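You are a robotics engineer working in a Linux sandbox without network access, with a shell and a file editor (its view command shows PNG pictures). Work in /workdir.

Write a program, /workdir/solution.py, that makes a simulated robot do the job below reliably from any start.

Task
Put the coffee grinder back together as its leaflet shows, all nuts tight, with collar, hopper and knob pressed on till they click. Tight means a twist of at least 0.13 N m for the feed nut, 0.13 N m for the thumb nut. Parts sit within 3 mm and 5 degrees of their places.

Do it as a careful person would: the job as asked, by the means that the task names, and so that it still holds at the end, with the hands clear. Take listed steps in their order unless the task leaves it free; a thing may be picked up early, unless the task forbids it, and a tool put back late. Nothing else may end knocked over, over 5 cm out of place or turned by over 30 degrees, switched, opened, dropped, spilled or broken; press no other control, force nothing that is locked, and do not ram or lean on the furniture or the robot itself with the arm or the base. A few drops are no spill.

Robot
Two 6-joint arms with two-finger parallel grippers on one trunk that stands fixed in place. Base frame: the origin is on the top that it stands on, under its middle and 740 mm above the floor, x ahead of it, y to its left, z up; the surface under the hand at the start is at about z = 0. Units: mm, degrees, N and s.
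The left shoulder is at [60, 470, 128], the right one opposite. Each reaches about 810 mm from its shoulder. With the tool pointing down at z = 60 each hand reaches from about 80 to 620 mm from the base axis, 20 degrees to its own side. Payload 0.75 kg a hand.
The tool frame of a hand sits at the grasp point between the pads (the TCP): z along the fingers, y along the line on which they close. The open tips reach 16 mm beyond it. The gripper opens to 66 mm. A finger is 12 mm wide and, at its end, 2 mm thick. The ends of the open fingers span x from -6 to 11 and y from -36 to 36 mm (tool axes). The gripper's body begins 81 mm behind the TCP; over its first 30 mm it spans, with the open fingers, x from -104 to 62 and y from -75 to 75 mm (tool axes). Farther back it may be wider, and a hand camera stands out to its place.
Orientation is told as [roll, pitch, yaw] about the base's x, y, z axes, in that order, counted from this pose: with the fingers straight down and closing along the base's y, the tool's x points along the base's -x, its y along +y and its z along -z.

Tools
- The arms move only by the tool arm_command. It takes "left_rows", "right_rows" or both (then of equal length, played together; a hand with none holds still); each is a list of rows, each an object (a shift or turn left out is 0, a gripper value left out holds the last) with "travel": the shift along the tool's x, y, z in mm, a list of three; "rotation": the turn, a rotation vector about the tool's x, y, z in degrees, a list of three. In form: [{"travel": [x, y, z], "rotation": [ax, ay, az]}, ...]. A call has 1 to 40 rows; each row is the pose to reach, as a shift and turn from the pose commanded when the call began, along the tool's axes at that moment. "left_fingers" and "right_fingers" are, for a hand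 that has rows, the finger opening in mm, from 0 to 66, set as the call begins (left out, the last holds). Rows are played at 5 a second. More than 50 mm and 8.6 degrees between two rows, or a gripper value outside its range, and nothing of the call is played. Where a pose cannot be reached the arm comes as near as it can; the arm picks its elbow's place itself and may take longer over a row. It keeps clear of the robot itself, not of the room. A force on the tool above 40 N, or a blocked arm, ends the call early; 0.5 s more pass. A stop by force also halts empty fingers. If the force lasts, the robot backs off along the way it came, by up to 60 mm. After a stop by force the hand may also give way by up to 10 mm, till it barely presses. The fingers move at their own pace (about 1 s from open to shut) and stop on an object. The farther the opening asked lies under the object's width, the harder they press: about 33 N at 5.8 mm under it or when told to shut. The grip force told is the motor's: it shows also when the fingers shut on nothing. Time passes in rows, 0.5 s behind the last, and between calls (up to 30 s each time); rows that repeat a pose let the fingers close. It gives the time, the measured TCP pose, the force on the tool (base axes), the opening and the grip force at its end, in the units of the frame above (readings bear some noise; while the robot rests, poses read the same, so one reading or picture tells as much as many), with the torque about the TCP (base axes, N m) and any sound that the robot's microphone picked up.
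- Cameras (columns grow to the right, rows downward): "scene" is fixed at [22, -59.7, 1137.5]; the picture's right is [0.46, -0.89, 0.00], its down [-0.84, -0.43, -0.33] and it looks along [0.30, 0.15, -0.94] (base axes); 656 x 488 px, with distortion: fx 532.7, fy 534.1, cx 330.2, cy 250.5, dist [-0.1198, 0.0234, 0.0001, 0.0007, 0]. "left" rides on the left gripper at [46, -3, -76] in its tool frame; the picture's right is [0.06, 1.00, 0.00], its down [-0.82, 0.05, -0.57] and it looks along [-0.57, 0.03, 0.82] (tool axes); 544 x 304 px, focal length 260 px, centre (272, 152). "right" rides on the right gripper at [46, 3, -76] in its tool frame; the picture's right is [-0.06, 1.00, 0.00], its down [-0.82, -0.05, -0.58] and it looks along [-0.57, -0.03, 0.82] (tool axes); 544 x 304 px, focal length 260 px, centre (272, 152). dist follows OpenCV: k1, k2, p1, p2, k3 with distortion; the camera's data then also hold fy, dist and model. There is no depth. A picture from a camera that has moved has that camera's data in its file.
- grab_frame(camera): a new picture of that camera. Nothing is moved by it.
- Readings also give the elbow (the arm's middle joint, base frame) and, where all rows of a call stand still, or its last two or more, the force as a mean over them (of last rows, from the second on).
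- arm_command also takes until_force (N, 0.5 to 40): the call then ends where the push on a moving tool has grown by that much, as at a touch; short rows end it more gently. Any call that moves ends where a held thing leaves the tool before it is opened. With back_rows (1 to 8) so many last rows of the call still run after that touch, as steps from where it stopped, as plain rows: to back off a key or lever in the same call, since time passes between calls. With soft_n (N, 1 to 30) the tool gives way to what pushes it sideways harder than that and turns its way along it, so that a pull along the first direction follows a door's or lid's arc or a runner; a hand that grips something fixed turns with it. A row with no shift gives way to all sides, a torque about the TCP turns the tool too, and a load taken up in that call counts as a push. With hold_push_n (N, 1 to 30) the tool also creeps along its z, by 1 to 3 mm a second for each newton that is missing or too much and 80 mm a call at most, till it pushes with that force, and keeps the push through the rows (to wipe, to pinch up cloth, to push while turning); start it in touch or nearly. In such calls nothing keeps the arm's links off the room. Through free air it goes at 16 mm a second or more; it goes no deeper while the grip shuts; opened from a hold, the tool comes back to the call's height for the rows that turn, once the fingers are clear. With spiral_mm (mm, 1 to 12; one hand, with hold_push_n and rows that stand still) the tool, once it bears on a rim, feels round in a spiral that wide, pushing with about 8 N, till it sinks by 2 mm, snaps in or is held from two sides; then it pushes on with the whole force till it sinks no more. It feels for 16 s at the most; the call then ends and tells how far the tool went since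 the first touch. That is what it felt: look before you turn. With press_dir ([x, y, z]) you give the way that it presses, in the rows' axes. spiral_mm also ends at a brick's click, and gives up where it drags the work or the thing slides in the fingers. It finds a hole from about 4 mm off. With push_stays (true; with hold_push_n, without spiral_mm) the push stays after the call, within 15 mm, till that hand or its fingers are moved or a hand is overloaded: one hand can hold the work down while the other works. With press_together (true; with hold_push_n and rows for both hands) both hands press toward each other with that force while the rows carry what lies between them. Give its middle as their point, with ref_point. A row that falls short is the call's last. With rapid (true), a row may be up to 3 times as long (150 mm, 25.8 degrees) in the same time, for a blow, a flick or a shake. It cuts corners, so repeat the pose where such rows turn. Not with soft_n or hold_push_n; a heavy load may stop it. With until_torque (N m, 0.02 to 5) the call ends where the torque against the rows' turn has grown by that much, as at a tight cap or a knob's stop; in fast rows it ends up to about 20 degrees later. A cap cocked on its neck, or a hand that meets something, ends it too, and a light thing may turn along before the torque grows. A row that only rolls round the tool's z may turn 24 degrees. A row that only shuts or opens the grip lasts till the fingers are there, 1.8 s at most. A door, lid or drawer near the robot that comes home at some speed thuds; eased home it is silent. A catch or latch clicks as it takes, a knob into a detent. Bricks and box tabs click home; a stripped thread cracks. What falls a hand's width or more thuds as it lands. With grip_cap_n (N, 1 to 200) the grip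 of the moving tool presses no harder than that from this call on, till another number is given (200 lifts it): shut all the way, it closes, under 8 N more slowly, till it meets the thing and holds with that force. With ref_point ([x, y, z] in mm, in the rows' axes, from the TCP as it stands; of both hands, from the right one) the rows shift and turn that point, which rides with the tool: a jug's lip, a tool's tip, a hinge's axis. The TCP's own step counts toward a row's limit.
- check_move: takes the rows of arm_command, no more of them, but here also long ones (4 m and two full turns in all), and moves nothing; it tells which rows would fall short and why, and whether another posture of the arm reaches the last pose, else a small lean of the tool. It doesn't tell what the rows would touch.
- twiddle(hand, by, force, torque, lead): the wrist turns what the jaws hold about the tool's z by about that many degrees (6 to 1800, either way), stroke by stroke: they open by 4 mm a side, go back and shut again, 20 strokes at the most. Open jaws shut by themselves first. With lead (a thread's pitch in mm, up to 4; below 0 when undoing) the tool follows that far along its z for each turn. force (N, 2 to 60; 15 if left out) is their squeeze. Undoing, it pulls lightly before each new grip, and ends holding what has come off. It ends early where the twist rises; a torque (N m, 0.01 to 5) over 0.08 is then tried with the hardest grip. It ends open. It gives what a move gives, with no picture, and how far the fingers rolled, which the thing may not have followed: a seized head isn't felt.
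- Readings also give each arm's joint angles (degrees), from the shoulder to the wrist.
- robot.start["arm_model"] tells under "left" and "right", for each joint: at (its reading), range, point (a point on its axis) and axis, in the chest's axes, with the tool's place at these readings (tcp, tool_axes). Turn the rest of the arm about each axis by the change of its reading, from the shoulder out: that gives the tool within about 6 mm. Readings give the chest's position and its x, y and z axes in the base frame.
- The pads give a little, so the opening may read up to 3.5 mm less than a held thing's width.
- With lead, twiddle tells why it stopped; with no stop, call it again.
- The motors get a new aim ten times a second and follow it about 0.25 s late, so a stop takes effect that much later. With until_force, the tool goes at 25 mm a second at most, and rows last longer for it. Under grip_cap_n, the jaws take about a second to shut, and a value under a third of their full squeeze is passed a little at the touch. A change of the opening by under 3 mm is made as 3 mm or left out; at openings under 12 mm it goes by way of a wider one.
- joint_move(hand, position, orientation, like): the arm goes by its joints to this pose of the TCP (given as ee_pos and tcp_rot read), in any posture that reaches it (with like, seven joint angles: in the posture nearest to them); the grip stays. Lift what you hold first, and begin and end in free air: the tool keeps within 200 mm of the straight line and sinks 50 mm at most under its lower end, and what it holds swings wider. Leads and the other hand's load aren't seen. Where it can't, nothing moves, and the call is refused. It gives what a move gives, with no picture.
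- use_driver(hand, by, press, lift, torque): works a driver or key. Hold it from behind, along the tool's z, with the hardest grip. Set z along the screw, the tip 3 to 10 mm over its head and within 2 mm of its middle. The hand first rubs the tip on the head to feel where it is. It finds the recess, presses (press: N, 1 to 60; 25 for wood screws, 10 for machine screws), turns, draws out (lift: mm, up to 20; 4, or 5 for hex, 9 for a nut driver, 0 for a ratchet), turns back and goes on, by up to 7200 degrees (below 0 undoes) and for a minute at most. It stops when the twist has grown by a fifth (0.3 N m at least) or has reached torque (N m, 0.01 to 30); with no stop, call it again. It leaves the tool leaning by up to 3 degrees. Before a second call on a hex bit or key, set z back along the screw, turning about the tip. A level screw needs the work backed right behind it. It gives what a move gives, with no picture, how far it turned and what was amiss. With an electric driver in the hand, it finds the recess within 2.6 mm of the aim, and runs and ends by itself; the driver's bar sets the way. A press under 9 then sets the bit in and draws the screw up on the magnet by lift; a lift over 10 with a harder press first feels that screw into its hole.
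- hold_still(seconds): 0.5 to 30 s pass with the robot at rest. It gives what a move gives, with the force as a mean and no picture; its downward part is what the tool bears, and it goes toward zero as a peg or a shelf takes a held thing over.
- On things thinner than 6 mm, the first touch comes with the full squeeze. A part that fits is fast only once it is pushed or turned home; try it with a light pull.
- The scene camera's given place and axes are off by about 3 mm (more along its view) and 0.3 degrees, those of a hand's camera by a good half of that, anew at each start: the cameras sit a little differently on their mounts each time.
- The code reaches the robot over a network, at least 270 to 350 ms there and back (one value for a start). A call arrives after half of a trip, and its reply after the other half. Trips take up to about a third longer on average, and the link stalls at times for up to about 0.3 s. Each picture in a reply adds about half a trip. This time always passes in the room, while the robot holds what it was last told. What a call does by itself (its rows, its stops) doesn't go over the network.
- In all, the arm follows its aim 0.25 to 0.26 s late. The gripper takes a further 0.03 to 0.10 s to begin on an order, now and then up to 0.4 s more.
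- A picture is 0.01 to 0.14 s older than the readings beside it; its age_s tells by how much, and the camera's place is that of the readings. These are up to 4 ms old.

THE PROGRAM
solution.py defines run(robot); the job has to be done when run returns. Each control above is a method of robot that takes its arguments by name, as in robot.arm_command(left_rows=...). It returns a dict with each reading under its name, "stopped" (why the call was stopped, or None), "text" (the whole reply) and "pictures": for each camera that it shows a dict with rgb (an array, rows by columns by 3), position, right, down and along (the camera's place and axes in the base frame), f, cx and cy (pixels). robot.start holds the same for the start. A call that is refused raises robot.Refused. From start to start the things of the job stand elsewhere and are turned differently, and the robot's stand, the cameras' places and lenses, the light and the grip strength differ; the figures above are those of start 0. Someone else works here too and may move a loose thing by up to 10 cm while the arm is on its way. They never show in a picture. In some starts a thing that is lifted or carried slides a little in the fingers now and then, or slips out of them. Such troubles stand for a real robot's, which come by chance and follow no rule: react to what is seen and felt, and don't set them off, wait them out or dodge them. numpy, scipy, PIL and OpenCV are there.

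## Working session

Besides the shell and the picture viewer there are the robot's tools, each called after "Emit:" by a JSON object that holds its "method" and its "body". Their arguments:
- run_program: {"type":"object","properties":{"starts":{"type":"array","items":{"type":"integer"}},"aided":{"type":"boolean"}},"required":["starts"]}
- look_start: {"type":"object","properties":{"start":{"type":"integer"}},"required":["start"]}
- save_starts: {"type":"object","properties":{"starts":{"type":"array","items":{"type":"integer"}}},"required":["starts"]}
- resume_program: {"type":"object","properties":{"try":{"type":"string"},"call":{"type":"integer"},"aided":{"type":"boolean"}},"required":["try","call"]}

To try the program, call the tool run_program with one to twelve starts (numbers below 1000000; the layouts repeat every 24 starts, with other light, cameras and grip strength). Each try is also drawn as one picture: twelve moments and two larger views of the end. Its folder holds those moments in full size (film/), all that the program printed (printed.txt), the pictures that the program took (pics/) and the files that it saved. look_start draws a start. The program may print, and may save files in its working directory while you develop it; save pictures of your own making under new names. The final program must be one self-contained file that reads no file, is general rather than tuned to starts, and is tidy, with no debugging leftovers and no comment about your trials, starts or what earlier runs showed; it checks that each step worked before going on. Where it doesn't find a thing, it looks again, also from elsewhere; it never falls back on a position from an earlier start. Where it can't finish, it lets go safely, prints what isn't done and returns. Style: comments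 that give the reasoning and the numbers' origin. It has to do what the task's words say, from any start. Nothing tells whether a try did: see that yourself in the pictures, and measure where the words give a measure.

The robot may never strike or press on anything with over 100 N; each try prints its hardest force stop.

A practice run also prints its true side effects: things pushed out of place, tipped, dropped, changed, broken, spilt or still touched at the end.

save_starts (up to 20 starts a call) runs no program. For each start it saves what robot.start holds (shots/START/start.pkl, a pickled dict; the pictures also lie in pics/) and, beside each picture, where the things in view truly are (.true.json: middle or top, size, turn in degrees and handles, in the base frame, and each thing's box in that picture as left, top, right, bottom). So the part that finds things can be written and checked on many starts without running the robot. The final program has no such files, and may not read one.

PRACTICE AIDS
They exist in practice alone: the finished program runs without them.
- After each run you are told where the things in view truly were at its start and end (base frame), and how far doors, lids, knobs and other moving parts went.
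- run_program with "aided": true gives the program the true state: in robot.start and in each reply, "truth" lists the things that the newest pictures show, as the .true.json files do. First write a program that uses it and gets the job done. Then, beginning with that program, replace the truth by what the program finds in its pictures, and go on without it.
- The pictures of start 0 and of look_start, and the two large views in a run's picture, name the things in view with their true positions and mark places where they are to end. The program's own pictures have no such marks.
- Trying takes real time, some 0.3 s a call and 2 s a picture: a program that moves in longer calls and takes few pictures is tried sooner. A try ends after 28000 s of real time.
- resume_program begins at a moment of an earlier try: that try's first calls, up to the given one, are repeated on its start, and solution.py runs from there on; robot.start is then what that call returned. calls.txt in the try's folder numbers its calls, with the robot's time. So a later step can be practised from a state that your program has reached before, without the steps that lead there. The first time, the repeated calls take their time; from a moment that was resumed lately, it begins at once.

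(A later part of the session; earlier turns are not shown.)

```bash
cd /workdir; ls; ls dev src; wc -l src/*.py; cat src/h_plan.py
```

```text
dev
final.py
lst.py
mont.py
pics
runs
shots
solution.py
src
start0
dev:
__pycache__
build.py
calib.py
common.py
cons.py
cover.py
dbg.py
dims.py
dims2.py
dims3.py
dims4.py
ed.py
ex.py
finger.py
fit1.py
fit2.py
fit3.py
fit4.py
fit5.py
fit6.py
fit7.py
fr.py
geo.py
heard.py
kin.py
lg.sh
m.py
margins.py
mk_cases.py
names.py
plot.py
prep.py
prog.py
rec.py
release.py
resume.json
show.py
sol_dev.py
sol_drop.py
sol_resume.py
stats.py
t_b.py
t_cal.py
t_cup.py
t_det.py
t_det2.py
t_exam.py
t_exam2.py
t_fallen.py
t_fallen2.py
t_first.py
t_hold.py
t_map.py
t_pins.py
t_plan.py
t_plan2.py
t_reach.py
t_reach2.py
t_rep.py
t_room.py
t_shows.py
t_stage.py
t_tau.py
t_tau2.py
t_turn.py
t_up.py
t_w.py

src:
a_head.py
b_camera.py
c_room.py
d_arm.py
e_shape.py
f_parts.py
g_find.py
h_plan.py
i_job.py
   149 src/a_head.py
   203 src/b_camera.py
    61 src/c_room.py
   359 src/d_arm.py
   230 src/e_shape.py
   139 src/f_parts.py
   383 src/g_find.py
   194 src/h_plan.py
   740 src/i_job.py
  2458 total

# ------------------------------------------------------------------ planning

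GRIP = np.array([3.7, 0.0, 13.0])  # the middle of the pads, 3 mm from their tips
NUT_GRIP = np.array([0.0, 0.0, 13.0])  # a nut has to lie on the axis that the wrist turns round
TIPS = np.array([3.7, 0.0, 16.5])
LEANS = (0, 12, -12, 24, -24, 36, -36, 45, 54)
ROOMY = 10.0  # more room than this round the hand is of no further use
SWELL = 1.3  # the bigger a ball of the hand, the less well the shape that it stands for is known


def merit(arm, poses, solids, width, enough=ROOMY):
    """How well the hand suits in all these poses, or -inf where it doesn't fit at all.

    Room counts up to enough; a stretched elbow or a joint near its end counts against it.
    """
    worst = np.inf
    for T in poses:
        q = arm.solve(T)
        if q is None:
            return -np.inf
        balls = arm.balls(q, width, NO_LOAD) * [1, 1, 1, SWELL]
        gap = solids.gaps(balls).min()
        if gap < 0 or (balls[:, 2] - balls[:, 3]).min() < 0.3:
            return -np.inf
        cramped = np.maximum(15 - np.degrees(np.minimum(q - LOWEST, HIGHEST - q)), 0).sum()
        twisted = np.degrees(abs(q[3]) + 0.3 * abs(q[5]))
        worst = min(worst, min(gap, enough) - 0.2 * cramped - 0.02 * twisted)
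    return worst


def body_fits(T, solids):
    """Whether the gripper's body has room in a pose that was corrected after planning."""
    balls = moved(T, BODY_BALLS)
    return min(solids.gaps(balls).min(), (balls[:, 2] - balls[:, 3]).min()) > 3


class Grasp:
    """A way to take a thing: the hand's yaw and lean, and the point on the thing's axis."""

    def __init__(self, thing, yaw, lean, height, width):
        self.thing, self.yaw, self.lean, self.height, self.width = thing, yaw, lean, height, width
        self.first_yaw = heading(thing.pose[:3, 2])
        self.opening = min(66.0, width + 16)

    @property
    def tool(self):
        """The hand's pose; it follows the thing as that is measured anew."""
        thing, yaw = self.thing, self.yaw
        if 6 < thing.tilt < 174:
            yaw += wrap(heading(thing.pose[:3, 2]) - self.first_yaw, 180)
        R = tool_axes(yaw, self.lean)
        on_axis = thing.kind in NUTS and thing.stands and not self.lean
        T = pose(apply(thing.pose, [0, 0, self.height]) - R @ (NUT_GRIP if on_axis else GRIP), R)
        # On a low thing a leaning hand grips a little higher, to keep its tips off the ground.
        ground = apply(thing.pose, thing.shape.rims[0])[:, 2].min()
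        tips = apply(T, [TIP_NEAR, TIP_FAR])[:, 2].min()
        return shifted(T, np.clip(ground + 1.2 - tips, 0, 3) * UP)

    @property
    def hold(self):
        """The thing's pose in the hand."""
        return inv(self.tool) @ self.thing.pose

    def backed(self, by=None):
        """The hand drawn back along its fingers; by default to where it takes its last look."""
        return self.tool @ pose((0, 0, -(by or 40 + self.thing.shape.height - self.height)))

    @property
    def way(self):
        return [self.tool, self.backed(20), self.backed()]


def grasps(arm, thing, solids):
    """The ways in which the arm can take a loose thing, the best first."""
    kind, shape = thing.kind, thing.shape
    along = heading(thing.pose[:3, 2])
    # The fingers close square to the axis, or else along it.
    yaws = (along, along + 180) if 6 < thing.tilt < 174 else range(0, 360, 15)
    ways = [(yaw, *kind.grip_at(thing.tilt)) for yaw in yaws]
    if abs(thing.tilt - 90) < 12 and shape.height < 60:
        ways += [(along + k, shape.height / 2, shape.height) for k in (90, 270)]
    found, leans = [], LEANS if thing.stands else LEANS + (-45, 60)
    for (yaw, height, width), lean in itertools.product(ways, leans):
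        grasp = Grasp(thing, yaw, lean, height, width)
        poses = grasp.way
        grasp.merit = merit(arm, poses, solids, grasp.opening)
        if grasp.merit == -np.inf and arm.solve(poses[0]) is not None:
            grasp.opening = min(66.0, width + 7)
            grasp.merit = merit(arm, poses, solids, grasp.opening) - 6
        if grasp.merit > -np.inf:
            grasp.merit -= 0.1 * abs(lean) + 8 * sum(
                np.linalg.norm(turn_of(poses[0][:3, :3] @ R.T)) < 35 for R in thing.missed)
            found.append(grasp)
    return sorted(found, key=lambda g: -g.merit)


def best_seating(arm, kind, grinder, seat, solids, hold, width):
    """The merit of a hold for putting a part in its seat, and the hand's pose there."""
    best = -np.inf, None
    for spin in range(0, 360, 10 if kind.round else 120):
        tool = grinder.pose @ seat @ upright(0, 0, 0, spin) @ inv(hold)
        good = merit(arm, way_in(kind, grinder, tool), solids, min(66, width + 4))
        best = max(best, (good, tool), key=lambda b: b[0])
    # A leaning hand aims less well. Beyond 24 degrees ahead its camera looks over the seat,
    # and beyond 12 back the arm is stretched and soft.
    lean = np.degrees(np.arcsin(-hold[0, 2]))
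    return best[0] - 0.1 * abs(lean) - 0.2 * max(lean - 24, 0) - 0.3 * max(-12 - lean, 0), best[1]


def places_for(arms, kind, spots, tilt, solids):
    """These spots in every turn, each after its bonus, the best first.

    A part that is not set upright is to be turned on next, by a hand that has taken it leaning
    back, so there has to be room for that hand. It can end leaning ahead by 66 degrees where it
    holds the part 19 mm up, else by 54.
    """
    lean = -45 if tilt > 135 else -24 if kind.grip_height > 19 else -36
    found = []
    for (spot, bonus), yaw in itertools.product(spots, range(0, 360, 20)):
        if tilt in kind.rests[1:]:
            lying = Thing(kind, resting(kind, spot, tilt, yaw))
            grasp = Grasp(lying, yaw, lean, *kind.grip_at(tilt))
            bonus += max(-50, *(merit(arm, grasp.way, solids, grasp.opening) - ROOMY - 5 * k
                                for k, arm in enumerate(arms)))
        found.append((bonus, upright(*spot, 0, yaw)))
    return sorted(found, key=lambda f: -f[0])


def best_rest(arm, kind, tilt, places, solids, hold, width):
    """The merit and the pose of the best way to set a held part down at that tilt."""
    best, width = (-np.inf, None), min(66, width + 10)
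    # The part is spun about its axis till the fingers close level, or, held by its ends,
    # point down.
    spin = -heading(hold[2]) if abs(hold[1, 2]) > 0.7 else 90 - heading(hold[1])
    for flip in (0, 180) if tilt % 180 else (0,):
        lying = resting(kind, (0, 0), tilt, 0, spin + flip)
        balls = moved(lying @ inv(hold), hand_balls(width))
        # Where the hand would touch the table first, the part may fall the last 3 mm.
        fall = max(0.6 - (balls[:, 2] - SWELL * balls[:, 3]).min(), 0)
        for bonus, place in places if fall < 3 else ():
            if bonus + ROOMY - 2 * fall > best[0]:
                goal = place @ shifted(lying, fall * UP)
                tool = goal @ inv(hold)
                good = merit(arm, [tool, shifted(tool, 30 * UP)], solids, width)
                best = max(best, (good + bonus - 2 * fall, goal), key=lambda b: b[0])
    return best


def best_pair(options, rate):
    """The grasp that suits best together with what is to follow; rate tells that from a hold.

    Returns the sum of both merits, the grasp and what rate gave for it.
    """
    best, known = (-np.inf, None, None), set()
    for grasp in options:
        hold = grasp.hold
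        # A round thing is held alike whenever its axis lies alike in the hand.
        key = tuple(np.round(hold[:3, 2 if grasp.thing.kind.round else slice(3)].ravel(), 1))
        if key not in known and grasp.merit + ROOMY > best[0]:
            known.add(key)
            good, outcome = rate(hold, grasp.width)
            best = max(best, (grasp.merit + good, grasp, outcome), key=lambda b: b[0])
    return best


def shadow(poses, width):
    """The room that the hand takes in these poses, as far as loose things reach up."""
    balls = np.vstack([moved(T, hand_balls(width)) for T in poses])
    return Solids([(x, y, r, z - r - 10, 200) for x, y, z, r in balls if z - r < 90])


def aligned(goal, hold, tool, round_part=True):
    """A goal pose of a held part, spun about its own axis so that the hand is turned as in
    that pose of the tool. A part with three ears may be spun by thirds only."""
    M = goal[:3, :3].T @ tool[:3, :3] @ hold[:3, :3]
    spin = np.degrees(np.arctan2(M[1, 0] - M[0, 1], M[0, 0] + M[1, 1]))
    return goal @ upright(0, 0, 0, spin if round_part else spin - wrap(spin, 120))


def way_out(kind, tool):
    """The shift that takes the opened hand clear of a part in its seat."""
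    return -45 * tool[:3, 2] if kind in (SPOUT, CUP) else 45 * UP


def way_in(kind, grinder, tool):
    """The hand's poses on a part's way to its seat, and on its own way out."""
    if kind is CUP:  # the spout hangs over its place
        shifts = [11 * UP + 50 * grinder.pose[:3, 0], 11 * UP, 0 * UP]
    else:
        shifts = np.outer([kind.approach, kind.approach / 2, kind.rest if kind is BURR else 0], UP)
    if kind in (SPOUT, CUP):
        shifts = [*shifts, way_out(kind, tool)]
    return [shifted(tool, by) for by in shifts]
```

```bash
cd /workdir; cat src/i_job.py | sed -n 1,400p
```

```text
# ------------------------------------------------------------------- the job

# Where the hands look from, and their turn and lean there: five ways at each station show
# the whole table and bring out every joint's error.
STATIONS = {"left": ((250, 440), (430, 300), (180, 240), (290, 100)),
            "right": ((280, -280), (400, -170), (190, -150))}
GLANCES = ((-120, 5), (-65, -15), (-10, 10), (45, -12), (100, 12))
PARKS = {"left": pose((250, 410, 310), tool_axes(0)), "right": pose((250, -470, 310), tool_axes(0))}
# Till the room has been seen: everything under 200 mm, and the nearest that walls may be.
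UNSEEN = Solids(STAND, [(pose((300, 0, 100)), (300, 700, 100)),
                        (pose((300, 675, 400)), (900, 100, 900)),
                        (pose((810, 0, 400)), (100, 900, 900))])


# Where a part is aimed, try after try: the holes have a millimetre or so of play.
ASIDE = [0 * UP] * 2 + [1.4 * level(a) for a in (0, 120, 240)] + [
    2.4 * level(a) for a in (60, 180, 300, 0, 120, 240)]


def out_of_reach(base):
    """How far the farthest stud is beyond the left hand's easy reach. With the hand upright
    over it, as for a nut, the elbow is nearly straight at 525 mm from the shoulder."""
    return np.linalg.norm(apply(base, [(*stud, 0) for stud in STUDS])[:, :2]
                          - SHOULDER["left"][:2], axis=1).max() - 512


class Job:
    def __init__(self, robot):
        self.arms = [Arm(robot, side) for side in ("left", "right")]
        self.left, self.right = self.arms
        self.room, self.grinder, self.loose, self.rounds = UNSEEN, None, [], 0
        self.busy = self.right  # the arm that works over the table
        # Whether the next step's part has been brought to its seat, and whether a mishap has
        # left it there.
        self.brought = self.in_seat = False

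    def solids(self, without=None):
        around = self.room + Solids([c for thing in self.loose if thing is not without
                                     for c in thing.cylinders()])
        return around + self.grinder.solids() if self.grinder else around

    def surroundings(self):
        """The solids, with the next step's part as if it were in its seat already."""
        steps = STEPS[len(self.grinder.parts):][:1] if self.grinder else []
        return self.solids() + Solids([c for kind, seat in steps
                                       for c in kind.shape.cylinders(self.grinder.pose @ seat)])

    def park(self, arm):
        if np.linalg.norm(arm.tool[:3, 3] - PARKS[arm.side][:3, 3]) > 40:
            arm.travel(PARKS[arm.side], self.surroundings(), 66)

    def use(self, arm):
        """Only one arm at a time works over the table."""
        for other in self.arms:
            if other is not arm:
                self.park(other)
        self.busy = arm

    # ---- looking

    def survey(self):
        """Pictures of the whole table; each round takes them from a little elsewhere."""
        views, solids = [], self.surroundings()
        aside = min(self.rounds, 1) * 25 * level(137 * self.rounds)
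        self.rounds += 1
        for arm, mirror in ((self.right, 1), (self.left, -1)):
            self.use(arm)
            for k, station in enumerate(STATIONS[arm.side]):
                outward = heading(station - SHOULDER[arm.side][:2]) + 0.7 * aside[0]
                for turned, lean in GLANCES[::1 if k % 2 else -1]:
                    R = tool_axes(outward + mirror * turned, lean)
                    for height in (270, 310):
                        T = pose(aside + (*station, height), R)
                        q = arm.solve(T)
                        if q is not None and arm.gap(q, solids, 66) > 15:
                            arm.travel(T, solids, 66)
                            views.append(arm.look())
                            break
        return views

    def missing(self):
        """The kinds of the parts that are neither in the grinder nor known on the table."""
        wanted = [kind for kind, _ in STEPS[len(self.grinder.parts) + self.in_seat:]]
        for thing in self.loose:
            if thing.kind in wanted:
                wanted.remove(thing.kind)
        return wanted

    def lumps(self, table):
        """What lies on the job's side of the tape that nothing known accounts for."""
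        return [(point, radius) for point, radius in table.blobs(self.solids())
                if radius < 70 and point[1] > self.tape - 60]

    def begin(self):
        """Learn the cameras' and the arms' errors, the room, and where everything is."""
        views = self.survey()
        for arm in self.arms:
            own = [view for view in views if view.arm is arm]
            seat_camera(arm, own)
            arm.white = np.median([np.median(view.rgb[view.free > 0], 0) for view in own], 0)
        calibrate(self.arms, views)
        table = TableMap(views)
        self.tape, self.room = table.room()
        self.grinder = Grinder(find_base(table, views, BASE))
        self.loose = find_parts(table, self.lumps(table), views, [self.grinder.screen])
        refine(self.arms, views, self.grinder, self.loose)
        self.forget_unseen(views)
        for kind in self.missing():
            self.hunt(kind, table, views, self.grinder.pose[:3, 3])

    def forget_unseen(self, views):
        """Strike off the loose things that a survey doesn't show clearly where they are thought
        to be. Parts score 0.4 and more; the yellow tape, taken for brass, up to 0.3."""
        screens = [self.grinder.screen]
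        for thing in list(self.loose):
            close = best_views(views, thing.middle, thing.shape.radius, screens, 6)
            score = close and search(thing.shape, [thing.pose], close, grid(3, 1), screens)[1]
            if close and (score < 0.37 or off_colour(thing.kind, thing.pose, close) > 2.5):
                note("gone", thing.kind.name, score)
                self.loose.remove(thing)

    def look_again(self, near):
        """Survey the table anew, for what has been moved or has fallen near a point."""
        views = self.survey()
        table = TableMap(views)
        self.grinder.pose = find_base(table, views, self.grinder.shape)
        self.forget_unseen(views)
        self.in_seat = False
        if self.brought:
            kind, seat = STEPS[len(self.grinder.parts)]
            self.in_seat = kind in self.missing() and self.shows_from_afar(kind, seat)
        for kind in self.missing():
            self.hunt(kind, table, views, near)

    def hunt(self, kind, table, views, near):
        """Look for one missing part: at the unknown lumps, then wherever else the map shows
        anything, as it may lie on or against other things. A match in the survey counts only
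        once close pictures bear it out."""
        def by_distance(places):
            return sorted(places, key=lambda place: np.linalg.norm((place - near)[:2]))

        doubtful, refuted = [], []

        def borne_out(thing):
            if len(refuted) > 9 or any(np.linalg.norm(thing.middle - m) < 10 for m in refuted):
                return False
            refuted.append(thing.middle)
            return self.examine(kind, thing.middle)

        lumps = by_distance([point for point, _ in self.lumps(table)])
        for k, place in enumerate(lumps + by_distance(table.tiles(self.room))):
            if min(np.linalg.norm(place - shoulder) for shoulder in SHOULDER.values()) < 720:
                score, T = find_fallen(kind, place, views, self.grinder, self.loose, k < len(lumps))
                note("hunt", kind.name, place, score)
                if score > 0.37 and borne_out(Thing(kind, T)):
                    return
                if score > 0.2:
                    doubtful.append((score, Thing(kind, T)))
        any(borne_out(thing) for _, thing in sorted(doubtful, key=lambda d: -d[0]))

    def examine(self, kind, point):
        """Take close pictures of a place. Where they show such a part, keep it in mind."""
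        views = self.views_of(point, 4)
        score, T = find_fallen(kind, point, views, self.grinder, self.loose, True)
        note("examine", kind.name, point, len(views), score, *(() if T is None else (Thing(kind, T).middle, Thing(kind, T).tilt)),
             view=views[0] if views else None, items=[] if T is None else [(kind.shape, T)])
        if score > 0.33:
            self.loose.append(Thing(kind, T))
        return score > 0.33

    def locate(self, thing, view, reach=6):
        """Measure a loose thing anew in a close picture."""
        screens = [self.grinder.screen] + [
            other.screen for other in self.loose
            if other is not thing and np.linalg.norm(other.middle - thing.middle) < 120]
        poses = [thing.pose]
        if 6 < thing.tilt < 174 or not thing.kind.round:
            yaws = [-10, -5, 0, 5, 10]
            if abs(thing.tilt - 90) < 12 and not thing.kind.plain:
                yaws += [170, 180, 190]  # from afar, its ends may have been mixed up
            poses = [pose(thing.middle, turn(yaw * UP)) @ shifted(thing.pose, -thing.middle)
                     for yaw in yaws]
        T, score = search(thing.shape, poses, [view], grid(reach, 1), screens)
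        T, share = fit(thing.shape, T, [view], (2, 2, 0.3, 0, 0, 4), screens)
        note("locate", thing.kind.name, score, share, T[:3, 3] - thing.pose[:3, 3],
             off_colour(thing.kind, T, [view]), view=view, items=[(thing.shape, T)])
        if min(score, share) < 0.25:
            raise Failed(f"the {thing.kind.name} is not where it was")
        thing.pose = T

    def locate_grinder(self, views, screens=(), reach=14, swing=9):
        """Measure the grinder anew. It is taken to have been pushed aside, by up to that reach
        and swing, only where the pictures agree clearly better with that."""
        grinder = self.grinder
        if sum(len(outline_in(view, *grinder.screen, screens)[0]) for view in views) < 40:
            return  # too little of it is in view to tell anything
        middle = grinder.pose @ pose(PLATE_MIDDLE)
        T, score = search(grinder.shape, [grinder.pose], views, grid(5, 1), screens)
        pushed = search(grinder.shape, [middle @ upright(0, 0, 0, yaw) @ pose(-PLATE_MIDDLE)
                                        for yaw in np.linspace(-swing, swing, 13)],
                        views, grid(reach, reach / 9), screens)
        if pushed[1] > max(score + 0.1, 0.38):
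            T, score = pushed
        T = fit(grinder.shape, T, views, (2, 2, 0.5, 0, 0, 1), screens)[0]
        note("grinder", score, T[:3, 3] - grinder.pose[:3, 3],
             wrap(heading(T[:, 0]) - heading(grinder.pose[:, 0])), pushed[1],
             view=views[0], items=[(grinder.shape, T)] + list(screens), screens=screens)
        if score < 0.25:
            raise Failed("the grinder is not where it was")
        grinder.pose = T

    def views_of(self, point, count):
        """Up to that many close pictures of a point, from several sides."""
        solids, views, back = self.surroundings(), [], inv(self.grinder.pose)
        # The arm that is at work goes first, unless the point is far out for it.
        for arm in sorted(self.arms, key=lambda arm: np.linalg.norm(point - SHOULDER[arm.side])
                          - 200 * (arm is self.busy)):
            outward = heading(point - SHOULDER[arm.side])
            for lean, turned in itertools.product((0, 15, -20, 30, 45), (0, 50, -50, 100, -100)):
                T = arm.aim(point, 200, tool_axes(outward + turned, lean))
                q, eye = arm.solve(T), apply(T, arm.mount[:3, 3])
                hidden = self.grinder.shape.hits(apply(back, eye), apply(back, [point]))[0] < 0.9
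                if len(views) == count or q is None or hidden:
                    continue
                if arm.gap(q, solids, 66) > 15:
                    self.use(arm)
                    arm.travel(T, solids, 66)
                    views.append(arm.look())
            if len(views) > 1:
                break
        return views

    def measure_hold(self, arm, view, loose=False):
        """Measure where a part sits in the hand. Tells whether it is to be seen there.

        The pads keep it in their middle plane. Just taken, it still stands on the table and
        can only be a little aside. Once it hangs loose it may slide along the pads, mostly
        down, and swing or spin between them; one camera can't tell a small slide from a shift
        aside, so the first measure holds till another agrees clearly better.
        """
        kind, now, across = arm.held.kind, view.tool @ arm.hold, view.tool[:3, 1]
        axes = np.column_stack([np.cross(across, UP), across, UP])
        if loose:
            pivot = apply(view.tool, GRIP)
            turns = np.array(list(itertools.product(
                range(-21, 22, 3), [0] if kind.round else range(-12, 13, 3))))
            shifts = np.array(list(itertools.product(np.arange(-5, 5.1, 0.5), [0], range(-12, 7))))
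            costs = (np.abs(turns) @ [0.004, 0.003])[:, None] + np.abs(shifts) @ [0.03, 0, 0.006]
            T, score = search(kind.shape, [
                pose(pivot, turn(swing * across)) @ shifted(now, -pivot) @ upright(0, 0, 0, spin)
                for swing, spin in turns], [view], shifts @ axes.T, (), costs + 0.08 * (costs > 0))
            if np.allclose(T, now):
                note("held", kind.name, score, arm.width, view=view, items=[(kind.shape, T)])
                return score > 0.17
        else:
            T, _ = search(kind.shape, [now], [view], np.outer(np.arange(-3, 3.1, 0.5), axes[:, 0]))
        spread = (1, 0.5, 1.5, 1, 3, 1.5) if loose else (1.5, 0.5, 0.5, 0.7, 0.7, 1.5)
        T = fit(kind.shape, T, [view], spread, axes=axes)[0]
        score = search(kind.shape, [T], [view], STILL)[1]
        note("hold", kind.name, score, (inv(view.tool) @ T - arm.hold)[:3, 3],
             turn_of((inv(view.tool) @ T)[:3, :3] @ arm.hold[:3, :3].T), arm.width, "SLID" * loose, view=view, items=[(kind.shape, T)])
        if score > 0.2:
            arm.carry(arm.held, inv(view.tool) @ T)
        return score > 0.2

    def shows(self, kind, seat, views):
        """Whether the pictures show such a part in its seat, or resting just over it."""
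        grinder = self.grinder
        if not views:
            return False
        self.locate_grinder(views, [(kind.shape, grinder.pose @ seat)])
        poses = [grinder.pose @ shifted(seat, z * UP) for z in np.linspace(-1, kind.rest + 2, 4)]
        T, score = search(kind.shape, poses, views, grid(2, 0.5), [grinder.screen])
        T, share = fit(kind.shape, T, views, (1, 1, 1, 1, 1, 1), [grinder.screen])
        note("inspect", kind.name, score, share, off_colour(kind, T, views), (inv(grinder.pose) @ T - seat)[:3, 3],
             angle_between(T[:3, 2], UP), view=views[0], items=[(kind.shape, T)], screens=[grinder.screen])
        # Some empty seats have edges just where the part's would be. But they lack its colour,
        # and they show what it would hide.
        return (score - 0.04 * max(off_colour(kind, T, views) - 1, 0) > 0.26 and share > 0.39
                and score > shows_through(views, grinder.screen, (kind.shape, T)))

    def shows_from_afar(self, kind, seat):
        top = apply(self.grinder.pose @ seat, kind.shape.height * UP)
        return self.shows(kind, seat, self.views_of(top, 3))

    # ---- taking and setting down

    def take(self, arm, grasp):
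        """Pick a loose thing up, unless it proves to lie the other way round. Tells which."""
        thing, axis = grasp.thing, grasp.thing.pose[:3, 2]
        self.use(arm)
        arm.travel(grasp.backed(), self.solids(), grasp.opening)
        self.locate(thing, arm.look())
        if axis @ thing.pose[:3, 2] < 0:
            return False
        arm.line(grasp.backed(12))
        arm.settle(grasp.backed(12), GRIP, 1.5, 3.0, 2.0, 2)
        arm.line(grasp.tool, pace=0.3)
        arm.settle(grasp.tool, GRIP, 1.0, 0.9, 2.0, 3)
        arm.fingers(0)
        note("shut", arm.width, grasp.width, inv(grasp.tool)[:3] @ arm.tool[:, 3])
        if not -4 < arm.width - grasp.width < 2.5:
            thing.missed.append(grasp.tool[:3, :3])
            self.let_go(arm, grasp.opening, grasp.backed()[:3, 3] - arm.tool[:3, 3])
            raise Failed(f"the fingers did not close on the {thing.kind.name}")
        hold = inv(arm.tool) @ thing.pose
        hold[1, 3] -= apply(hold, [0, 0, grasp.height])[1]
        self.loose.remove(thing)
        arm.carry(thing, hold)
        self.measure_hold(arm, arm.look())
        arm.rise(30)
        return True

    def lower(self, arm, tool, entry=0.0, beyond=5.0):
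        """Lower the hand toward a pose till it is there or rests on something. Returns the
        height that is left.

        A millimetre of lead makes 0.8 N. The lead is short till the part is past the rim at
        that entry height: a harder push there would swing it round in the fingers.
        """
        left, resting_for = (arm.tool - tool)[2, 3], 0
        while resting_for < 2 and left > 0.5 - beyond:
            arm.sink(min(6 if left > entry - 3.5 else 11, left + beyond))
            before, left = left, (arm.tool - tool)[2, 3]
            note("lower", (arm.tool - tool)[:3, 3], arm.force)
            # On a rim the hand still creeps on, by a millimetre or so for each push.
            resting_for = resting_for + 1 if before - left < 1.4 else 0
            if resting_for and left < 1.5:
                break
        return left

    def let_go(self, arm, opening, way_out):
        arm.relax()
        arm.fingers(opening)
        arm.carry(None)
        arm.line(shifted(arm.tool, way_out), pace=0.4)

    def spots(self, arm, taker, thing, solids):
        """Bare places that both this arm and the taker reach well, the best first."""
        points = np.array([(x, y, 15, 0) for x in range(90, 480, 10) for y in range(-200, 560, 10)])
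        room = np.minimum(solids.gaps(points), solids.gaps(points + [0, 0, thing.shape.height, 0]))
        room -= thing.shape.radius
        own, far = (np.linalg.norm(points[:, :2] - SHOULDER[each.side][:2], axis=1)
                    for each in (arm, taker))
        good = (np.minimum(room, 70) - 0.25 * np.maximum(own - 470, 0)
                - 0.4 * np.maximum(far - 470, 0) - 0.5 * np.maximum(260 - far, 0)
                - 0.3 * np.maximum(180 - np.linalg.norm(points[:, :2], axis=1), 0)  # the pole
                - 0.03 * np.linalg.norm(points[:, :2] - thing.middle[:2], axis=1))
        found = []
        for k in np.argsort(-good):
            if room[k] > 20 and far[k] < 545 and all(
                    np.linalg.norm(points[k, :2] - other) > 45 for other, _ in found):
                found.append((points[k, :2], 0.1 * (good[k] - 70)))
                if len(found) == 12:
                    break
        return found

    def set_down(self, arm, goal):
        """Put what the hand holds on the table."""
        thing, planned = arm.held, goal @ inv(arm.hold)
        arm.travel(shifted(planned, 25 * UP), self.solids())
        self.measure_hold(arm, arm.look(), loose=True)
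        tool = aligned(goal, arm.hold, arm.tool) @ inv(arm.hold)
        if not body_fits(tool, self.solids()):
            note("no room for the slide")
            tool = planned  # there is no room to follow a swing: it is let down as it hangs
        arm.line(shifted(tool, 6 * UP), pace=0.4)
        arm.settle(shifted(tool, 6 * UP), GRIP, 2.0, 3.0, 1.5, 2)
        self.lower(arm, tool, beyond=2.5)
        thing.pose = on_table(thing.shape, shifted(goal, (arm.tool - tool)[:3, 3]))
        self.let_go(arm, min(66, arm.width + 11), -45 * arm.tool[:3, 2])
        if round(thing.tilt) in thing.kind.rests:
            self.loose.append(thing)
            return
        # It has tipped onto its foot, round the edge that touched the table.
        edge = min(thing.shape.rims[0], key=lambda point: apply(thing.pose, point)[2])
        foot = apply(thing.pose, edge) - np.hypot(*edge[:2]) * level(heading(thing.pose[:3, 2]))
        if not self.examine(thing.kind, foot + thing.shape.height / 2 * UP):
            raise Failed(f"the {thing.kind.name} is not where it was let go")

    def in_the_way(self, swept, but=None):
        return [thing for thing in self.loose if thing is not but
                and swept.gaps(moved(thing.pose, load_of(thing.shape, np.eye(4)))).min() < 8]

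    def stage(self, thing, taker, keep_clear=Solids(), patience=2):
        """One move toward having a thing stand where the taker can take it from above.

        Where no hand can stand it up at once, it is set on its edge, to tip onto its foot; else
        it is laid on its side, or as it lies, where the next move will be easy. Where no hand
        gets at it, a neighbour is moved away.
        """
        kind, solids, tilts = thing.kind, self.solids(thing), [0]
        if not thing.stands:
            tilts += kind.tips_back + ([] if kind.rim else [kind.rest_near(90)])
            tilts.append(kind.rest_near(thing.tilt))
        ways = [(arm, grasps(arm, thing, solids),
                 self.spots(arm, taker, thing, solids + keep_clear)) for arm in self.arms]
        for tilt in tilts:
            plans = [(-np.inf, None, None, None)]
```

```bash
cd /workdir; cat src/i_job.py | sed -n 400,740p
```

```text
            plans = [(-np.inf, None, None, None)]
            for arm, options, spots in (way for way in ways if way[1]):
                places = places_for(self.arms, kind, spots, tilt, solids)
                rate = functools.partial(best_rest, arm, kind, tilt, places, solids)
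                plans.append((*best_pair(options, rate), arm))
            _, grasp, goal, arm = max(plans, key=lambda p: p[0])
            if grasp:
                note("stage", thing.kind.name, arm.side, _, grasp.yaw, grasp.lean, grasp.width, goal[:3, 3], tilt)
                if self.take(arm, grasp):
                    self.set_down(arm, goal)
                return
        options = []
        for arm in self.arms if patience else ():
            for grasp in grasps(arm, thing, self.room + self.grinder.solids()):
                swept = shadow(grasp.way, grasp.opening)
                blocking = self.in_the_way(swept, thing)
                if blocking:
                    options.append((grasp.merit - 6 * len(blocking), blocking[0], swept))
        if not options:
            self.uncorner(thing)
            raise Failed(f"no hand can bring the {kind.name} nearer")
        _, neighbour, swept = max(options, key=lambda o: o[0])
        self.stage(neighbour, self.left, keep_clear + swept, patience - 1)

    def free_hands(self):
        """After a mishap: get clear of things, and set down what is still held."""
        for arm in self.arms:
            if arm.held and arm.width > 3:
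                arm.rise(35)
                kind, solids = arm.held.kind, self.solids()
                spots = self.spots(arm, arm, arm.held, solids)
                for tilt in [0] + kind.tips_back + kind.rests[1:]:
                    places = places_for(self.arms, kind, spots, tilt, solids)
                    _, goal = best_rest(arm, kind, tilt, places, solids, arm.hold, arm.width)
                    if goal is not None:
                        self.set_down(arm, goal)
                        break
                else:
                    raise Failed(f"there is no room to set the {kind.name} down")
            elif arm.gap(arm.q, self.solids(), arm.width) < 15:
                self.let_go(arm, min(66, arm.width + 6), -30 * arm.tool[:3, 2])
            arm.carry(None)

    # ---- pushing the base

    def plan_slide(self, shortfall):
        """The best way to push the base toward the left shoulder: the hand's first pose, the
        shift, the room that this takes and the things that stand in it."""
        arm, grinder, plans = self.right, self.grinder, []
        fixed = self.room + grinder.solids()
        for angle, swung in itertools.product(range(80, 151, 10), (0, -12)):
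            way = level(angle)
            length = next((s for s in range(0, 200, 5)
                           if shortfall(shifted(grinder.pose, s * way)) < -15), None)
            if length is None:
                continue
            # The open fingers cradle the tower 35 mm over the table, too low to tip the base;
            # the hand leans till its body clears the tower's top.
            R = tool_axes(angle + swung, 55)
            tool = pose(grinder.pose[:3, 3] - 51 * way + 35 * UP - R @ GRIP, R)
            stops = [s * way for s in np.linspace(0, length, 5)]
            plates = [shifted(grinder.pose @ pose(PLATE_MIDDLE), by) for by in stops]
            corners = apply(shifted(grinder.pose, stops[-1]), PLATE_CORNERS)
            coming = [shifted(tool, by - 15 * way) for by in (0, 40 * UP)]
            good = min(merit(arm, coming, fixed, 50, 5),
                       merit(arm, [shifted(tool, stops[-1])], self.room, 50, 5))
            good -= 0.3 * max(45 - self.room.gaps(np.column_stack([corners, np.zeros(4)])).min(), 0)
            if good > -np.inf:
                swept = (shadow([shifted(tool, by) for by in [-20 * way] + stops], 50)
                         + Solids(boxes=[(T, (*PLATE_HALF + 8, 200)) for T in plates]))
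                blocking = [thing for thing in self.in_the_way(swept) if not thing.cornered]
                plans.append((good - 5 * len(blocking) - 0.05 * length + 0.25 * swung,
                              tool, stops[-1], swept, blocking))
        if not plans:
            raise Failed("there is no room to push the base")
        return max(plans, key=lambda p: p[0])[1:]

    def slide_base(self, shortfall):
        """The right hand pushes the base till a function of its pose tells of no shortfall."""
        for _ in range(14):
            if shortfall(self.grinder.pose) < 0:
                return
            tool, shift, swept, blocking = self.plan_slide(shortfall)
            note("slide", shift, heading(tool[:3, 2]), [t.kind.name for t in blocking])
            if blocking:
                self.stage(blocking[0], self.left, swept)
                continue
            arm, way = self.right, unit(shift)
            self.use(arm)
            arm.travel(shifted(tool, 40 * UP - 15 * way), self.solids(), 50)
            arm.line(shifted(tool, -12 * way), pace=0.4)
            mark(self, "push", tool=tool, shift=shift)
            gone, length = -8.0, np.linalg.norm(shift)
            for _ in range(40):
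                # Each call adds what the soft joints fell short by, till the base gives way.
                arm.line(shifted(tool, (gone + 12) * way), pace=0.3, strain=arm.strain)
                gone = (apply(arm.tool, GRIP) - apply(tool, GRIP)) @ way
                note("push", gone, apply(arm.tool, GRIP) - apply(tool, GRIP) - gone * way,
                     turn_of(arm.tool[:3, :3] @ tool[:3, :3].T), arm.force, np.degrees(arm.strain))
                if gone > length - 6 or np.linalg.norm(arm.force) > 36:
                    break
            self.grinder.pose = shifted(self.grinder.pose, apply(arm.tool, GRIP) * [1, 1, 0]
                                        + 50 * way - self.grinder.pose[:3, 3])
            arm.line(shifted(arm.tool, -16 * way), pace=0.3)
            arm.line(shifted(arm.tool, 50 * UP - 10 * way), pace=0.4)
            self.use(self.left)
            self.locate_grinder(self.views_of(apply(self.grinder.pose, TOWER_TOP * UP), 3),
                                reach=27, swing=21)
        raise Failed("the base does not go where it is pushed")

    def uncorner(self, thing):
        """Push the base 35 mm farther from a thing that lies too near the tower for any hand."""
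        def distance(T):
            return np.linalg.norm((T[:3, 3] - thing.middle)[:2])

        now = distance(self.grinder.pose)
        if now < 130 and not thing.cornered:
            thing.cornered = True
            self.slide_base(lambda T: max(now + 35 - distance(T), out_of_reach(T)))

    # ---- the leaflet's steps

    def worker(self, kind, seat):
        """The arm that suits a seat best, its merit with the best of holds, and its pose there."""
        solids, plans = self.room + self.grinder.solids(), []
        for arm, lean in itertools.product(self.arms, (0,) if kind in NUTS else LEANS):
            hold = Grasp(Thing(kind, seat), 0, lean, kind.grip_height, kind.grip_width).hold
            plans.append((arm, *best_seating(arm, kind, self.grinder, seat, solids, hold,
                                             kind.grip_width)))
        # Most parts lie on the left hand's side.
        best = max(plans, key=lambda p: p[1] + 3 * (p[0] is self.left))
        if best[2] is None:
            raise Failed(f"no hand can get at the {kind.name}'s place")
        return best

    def fetch(self, arm, kind, seat, ideal):
        """Take a part of that kind in a way that suits its seat about as well as the ideal one.
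        Returns the hand's pose at the seat."""
        for moves in range(7):
            things = [thing for thing in self.loose if thing.kind is kind]
            if not things:
                raise Failed(f"no {kind.name} is to be seen")
            plans = [(-np.inf, None, None)]
            for thing in (thing for thing in things if thing.tilt < 45):
                solids = self.solids(thing)
                options = [grasp for grasp in grasps(arm, thing, solids)
                           if kind not in NUTS or thing.stands and not grasp.lean]
                plans.append(best_pair(options, functools.partial(
                    best_seating, arm, kind, self.grinder, seat, solids)))
            good, grasp, tool = max(plans, key=lambda p: p[0])
            # A poorer hold is put up with only where moving the part about has not helped.
            if grasp and (good - grasp.merit > ideal - 4.5 or moves > 1):
                note("fetch", kind.name, arm.side, good - grasp.merit, ideal, grasp.yaw, grasp.lean, grasp.merit,
                     heading(-tool[:, 0]))
                self.take(arm, grasp)
                return tool
            self.stage(min(things, key=lambda t: (
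                not t.stands, np.linalg.norm(t.middle - SHOULDER[arm.side]))), arm)
        raise Failed(f"the {kind.name} can't be taken so that it can be put in")

    def sight(self, arm, seat, planned):
        """Measure the held part and the grinder in one picture, so that what the arm is off by
        cancels. Returns the hand's pose that seats the part."""
        view, kind = arm.look(), arm.held.kind
        seen = self.measure_hold(arm, view, loose=True)
        self.locate_grinder([view], [(kind.shape, view.tool @ arm.hold)])
        tool = aligned(self.grinder.pose @ seat, arm.hold, planned, kind.round) @ inv(arm.hold)
        swing = angle_between(tool[:3, 2], planned[:3, 2])
        if not seen or swing > 15 or swing > 4 and not body_fits(tool, self.solids()):
            raise Failed(f"the {kind.name} has slipped too far in the fingers")
        return tool

    def insert(self, arm, seat, planned):
        """Lower the held part into its place; where it lands on a rim, try again a little aside.
        Returns how high over its seat it rests."""
        kind = arm.held.kind
        arm.travel(way_in(kind, self.grinder, planned)[0], self.solids())
        self.brought = True
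        for aside in ASIDE:
            tool = shifted(self.sight(arm, seat, planned), aside)
            over = shifted(tool, (kind.entry + 4) * UP)
            arm.line(over, pace=0.4)
            arm.settle(over, arm.hold[:3, 3], 0.6, 2.0, 1.0, 6)
            note("over", (arm.tool - tool)[:3, 3], turn_of(arm.tool[:3, :3] @ tool[:3, :3].T))
            if kind is BURR:
                left = kind.rest + self.lower(arm, shifted(tool, kind.rest * UP), 0, 1)
            else:
                left = self.lower(arm, tool, kind.entry)
            note("rests", kind.name, left, arm.clicked)
            # A plain part that is well into its place falls the rest of the way.
            if left < max(kind.rest + 2.2, 0 if kind.rest else min(kind.entry - 5, 7)):
                return left
            arm.line(shifted(over, 6 * UP), pace=0.4)
        raise Failed(f"the {kind.name} does not go into its place")

    def bear_down(self, arm, point):
        """Push harder and harder, till there is a click, the hand sinks without one, or the
        force is near the 40 N that stop the arm."""
        start, top = arm.q, arm.tool[2, 3]
        for force in (14, 18, 22, 26, 29, 31, 33, 33, 33):
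            if arm.clicked or top - arm.tool[2, 3] > 4.5:
                return
            arm.push(force, point, start)
            note("press", force, arm.tool[2, 3] - top, arm.force, arm.clicked, np.degrees(arm.q - start))

    def press(self, arm, kind, seat):
        """Press the part in the hand home. Where it slides in the fingers before it clicks,
        their tips push on its top."""
        point, R = (self.grinder.pose @ seat)[:3, 3], arm.tool[:3, :3]
        self.bear_down(arm, point)
        if arm.clicked:
            return
        on_top = pose(point + (kind.rest + kind.shape.height) * UP - R @ TIPS, R)
        over = shifted(on_top, 7 * UP)
        self.let_go(arm, min(66, kind.grip_width + 4), (over - arm.tool)[2, 3] * UP + 3 * UP)
        arm.fingers(kind.tips)
        arm.settle(over, TIPS, 0.6, 2.0, 1.0, 6)
        self.lower(arm, on_top, beyond=3)
        self.bear_down(arm, point)
        arm.line(shifted(on_top, 10 * UP), pace=0.4)
        if not arm.clicked:
            raise Failed(f"the {kind.name} does not click")

    def screw(self, arm, kind, seat, height):
        """Run down the nut that the hand holds on its thread, that high over its seat, and
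        tighten it."""

        def grip_anew(at, point):
            arm.relax()
            arm.fingers(kind.grip_width + 9)
            arm.roll(at, 22)
            # The base creeps under the strokes, and the more so the farther off the grip is.
            nut = shifted(seat, max(height, 0) * UP)
            self.locate_grinder([arm.look()], [(kind.shape, self.grinder.pose @ nut)])
            R = tool_axes(heading(-arm.tool[:3, 0]))
            T = pose(apply(self.grinder.pose @ nut, kind.grip_height * UP) - R @ point, R)
            arm.settle(T, point, 0.8, 1.5, 1.5)
            arm.fingers(0)
            note("grip", inv(T)[:3] @ arm.tool[:, 3], arm.width)

        arm.push(9, (self.grinder.pose @ seat)[:3, 3], arm.q)
        for _ in range(16):
            before = np.degrees(arm.q[5])
            seated = arm.roll(160, 16, until_torque=0.14)
            height -= PITCH * (np.degrees(arm.q[5]) - before) / 360
            note("stroke", np.degrees(arm.q[5]) - before, height, seated, arm.reply["left_torque"][2])
            if seated:
                # Off their middle the pads squeeze the nut out before the twist is reached.
                grip_anew(-50, GRIP)
                stopped = arm.roll(50, 3, GRIP, until_torque=0.18)
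                note("tighten", np.degrees(arm.q[5]) + 50, stopped, arm.reply["left_torque"][2])
                if stopped and arm.twist(0.19, GRIP):
                    return
            grip_anew(-160, NUT_GRIP)
        raise Failed(f"the {kind.name} does not get tight")

    def put_in(self, kind, seat):
        """One step of the leaflet."""
        arm, ideal, tool = self.worker(kind, seat)
        opening = min(66, kind.grip_width + 4)
        swept = shadow(way_in(kind, self.grinder, tool), opening)
        for _ in range(6):
            for thing in self.in_the_way(swept)[:1]:
                self.stage(thing, arm, swept)
        if not self.in_seat:
            tool = self.fetch(arm, kind, seat, ideal)
            mark(self, "fetched", tool=tool)
            height = self.insert(arm, seat, tool)
            arm.carry(None)  # whatever befalls now, the part stays where it is
        elif kind in NUTS or kind.tips:
            height = kind.rest / 2
            tool = shifted(tool, height * UP)
            self.use(arm)
            arm.travel(shifted(tool, 30 * UP), self.solids(), opening + 4)
            arm.line(shifted(tool, 5 * UP), pace=0.3)
            arm.settle(tool, GRIP, 0.8, 1.5, 1.5)
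            arm.fingers(0)
        else:
            return self.tick_off(kind, seat)
        mark(self, "touch", left=height)
        if kind in NUTS:
            self.screw(arm, kind, seat, height)
        elif kind.tips:
            self.press(arm, kind, seat)
        self.let_go(arm, opening, way_out(kind, arm.tool))
        solids = self.surroundings()
        # The wider the fingers, the more the camera sees between them.
        widths = [width for width in (66, 54, 42) if arm.gap(arm.q, solids, width) > 6]
        arm.fingers(max(widths, default=opening))
        if not (self.shows(kind, seat, [arm.look()]) or self.shows_from_afar(kind, seat)):
            raise Failed(f"the {kind.name} is not to be seen in its place")
        self.tick_off(kind, seat)

    def tick_off(self, kind, seat):
        self.grinder.add(Thing(kind, seat))
        self.brought = self.in_seat = self.left.clicked = self.right.clicked = False
        mark(self, "seated")

    def persist(self, step, *arguments):
        """Do a step; after a mishap, look round and begin it anew."""
        near = None
        for tries_left in range(7, -1, -1):
            try:
                if near is not None:
                    self.free_hands()
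                    self.look_again(near)
                    mark(self, "again")
                return step(*arguments)
            except Failed as mishap:
                note("MISHAP", mishap)
                if not tries_left:
                    raise
                print(f"Looking again: {mishap}.")
                near = self.busy.tool[:3, 3]
                mark(self, "mishap", near=near)

    def assemble(self):
        self.persist(self.slide_base, out_of_reach)
        for kind, seat in STEPS[len(self.grinder.parts):]:
            self.persist(self.put_in, kind, seat)

    def withdraw(self):
        self.free_hands()
        for arm in self.arms:
            self.park(arm)


def run(robot):
    job = Job(robot)
    try:
        job.begin()
        mark(job, "begun")
        job.assemble()
        print("The grinder is put together.")
    except Failed as trouble:
        done = len(job.grinder.parts) if job.grinder else 0
        print(f"Stopped: {trouble}. Not put in:", ", ".join(kind.name for kind, _ in STEPS[done:]))
    try:
        job.withdraw()
    except Failed as trouble:
        print(f"The hands are not clear: {trouble}.")
```

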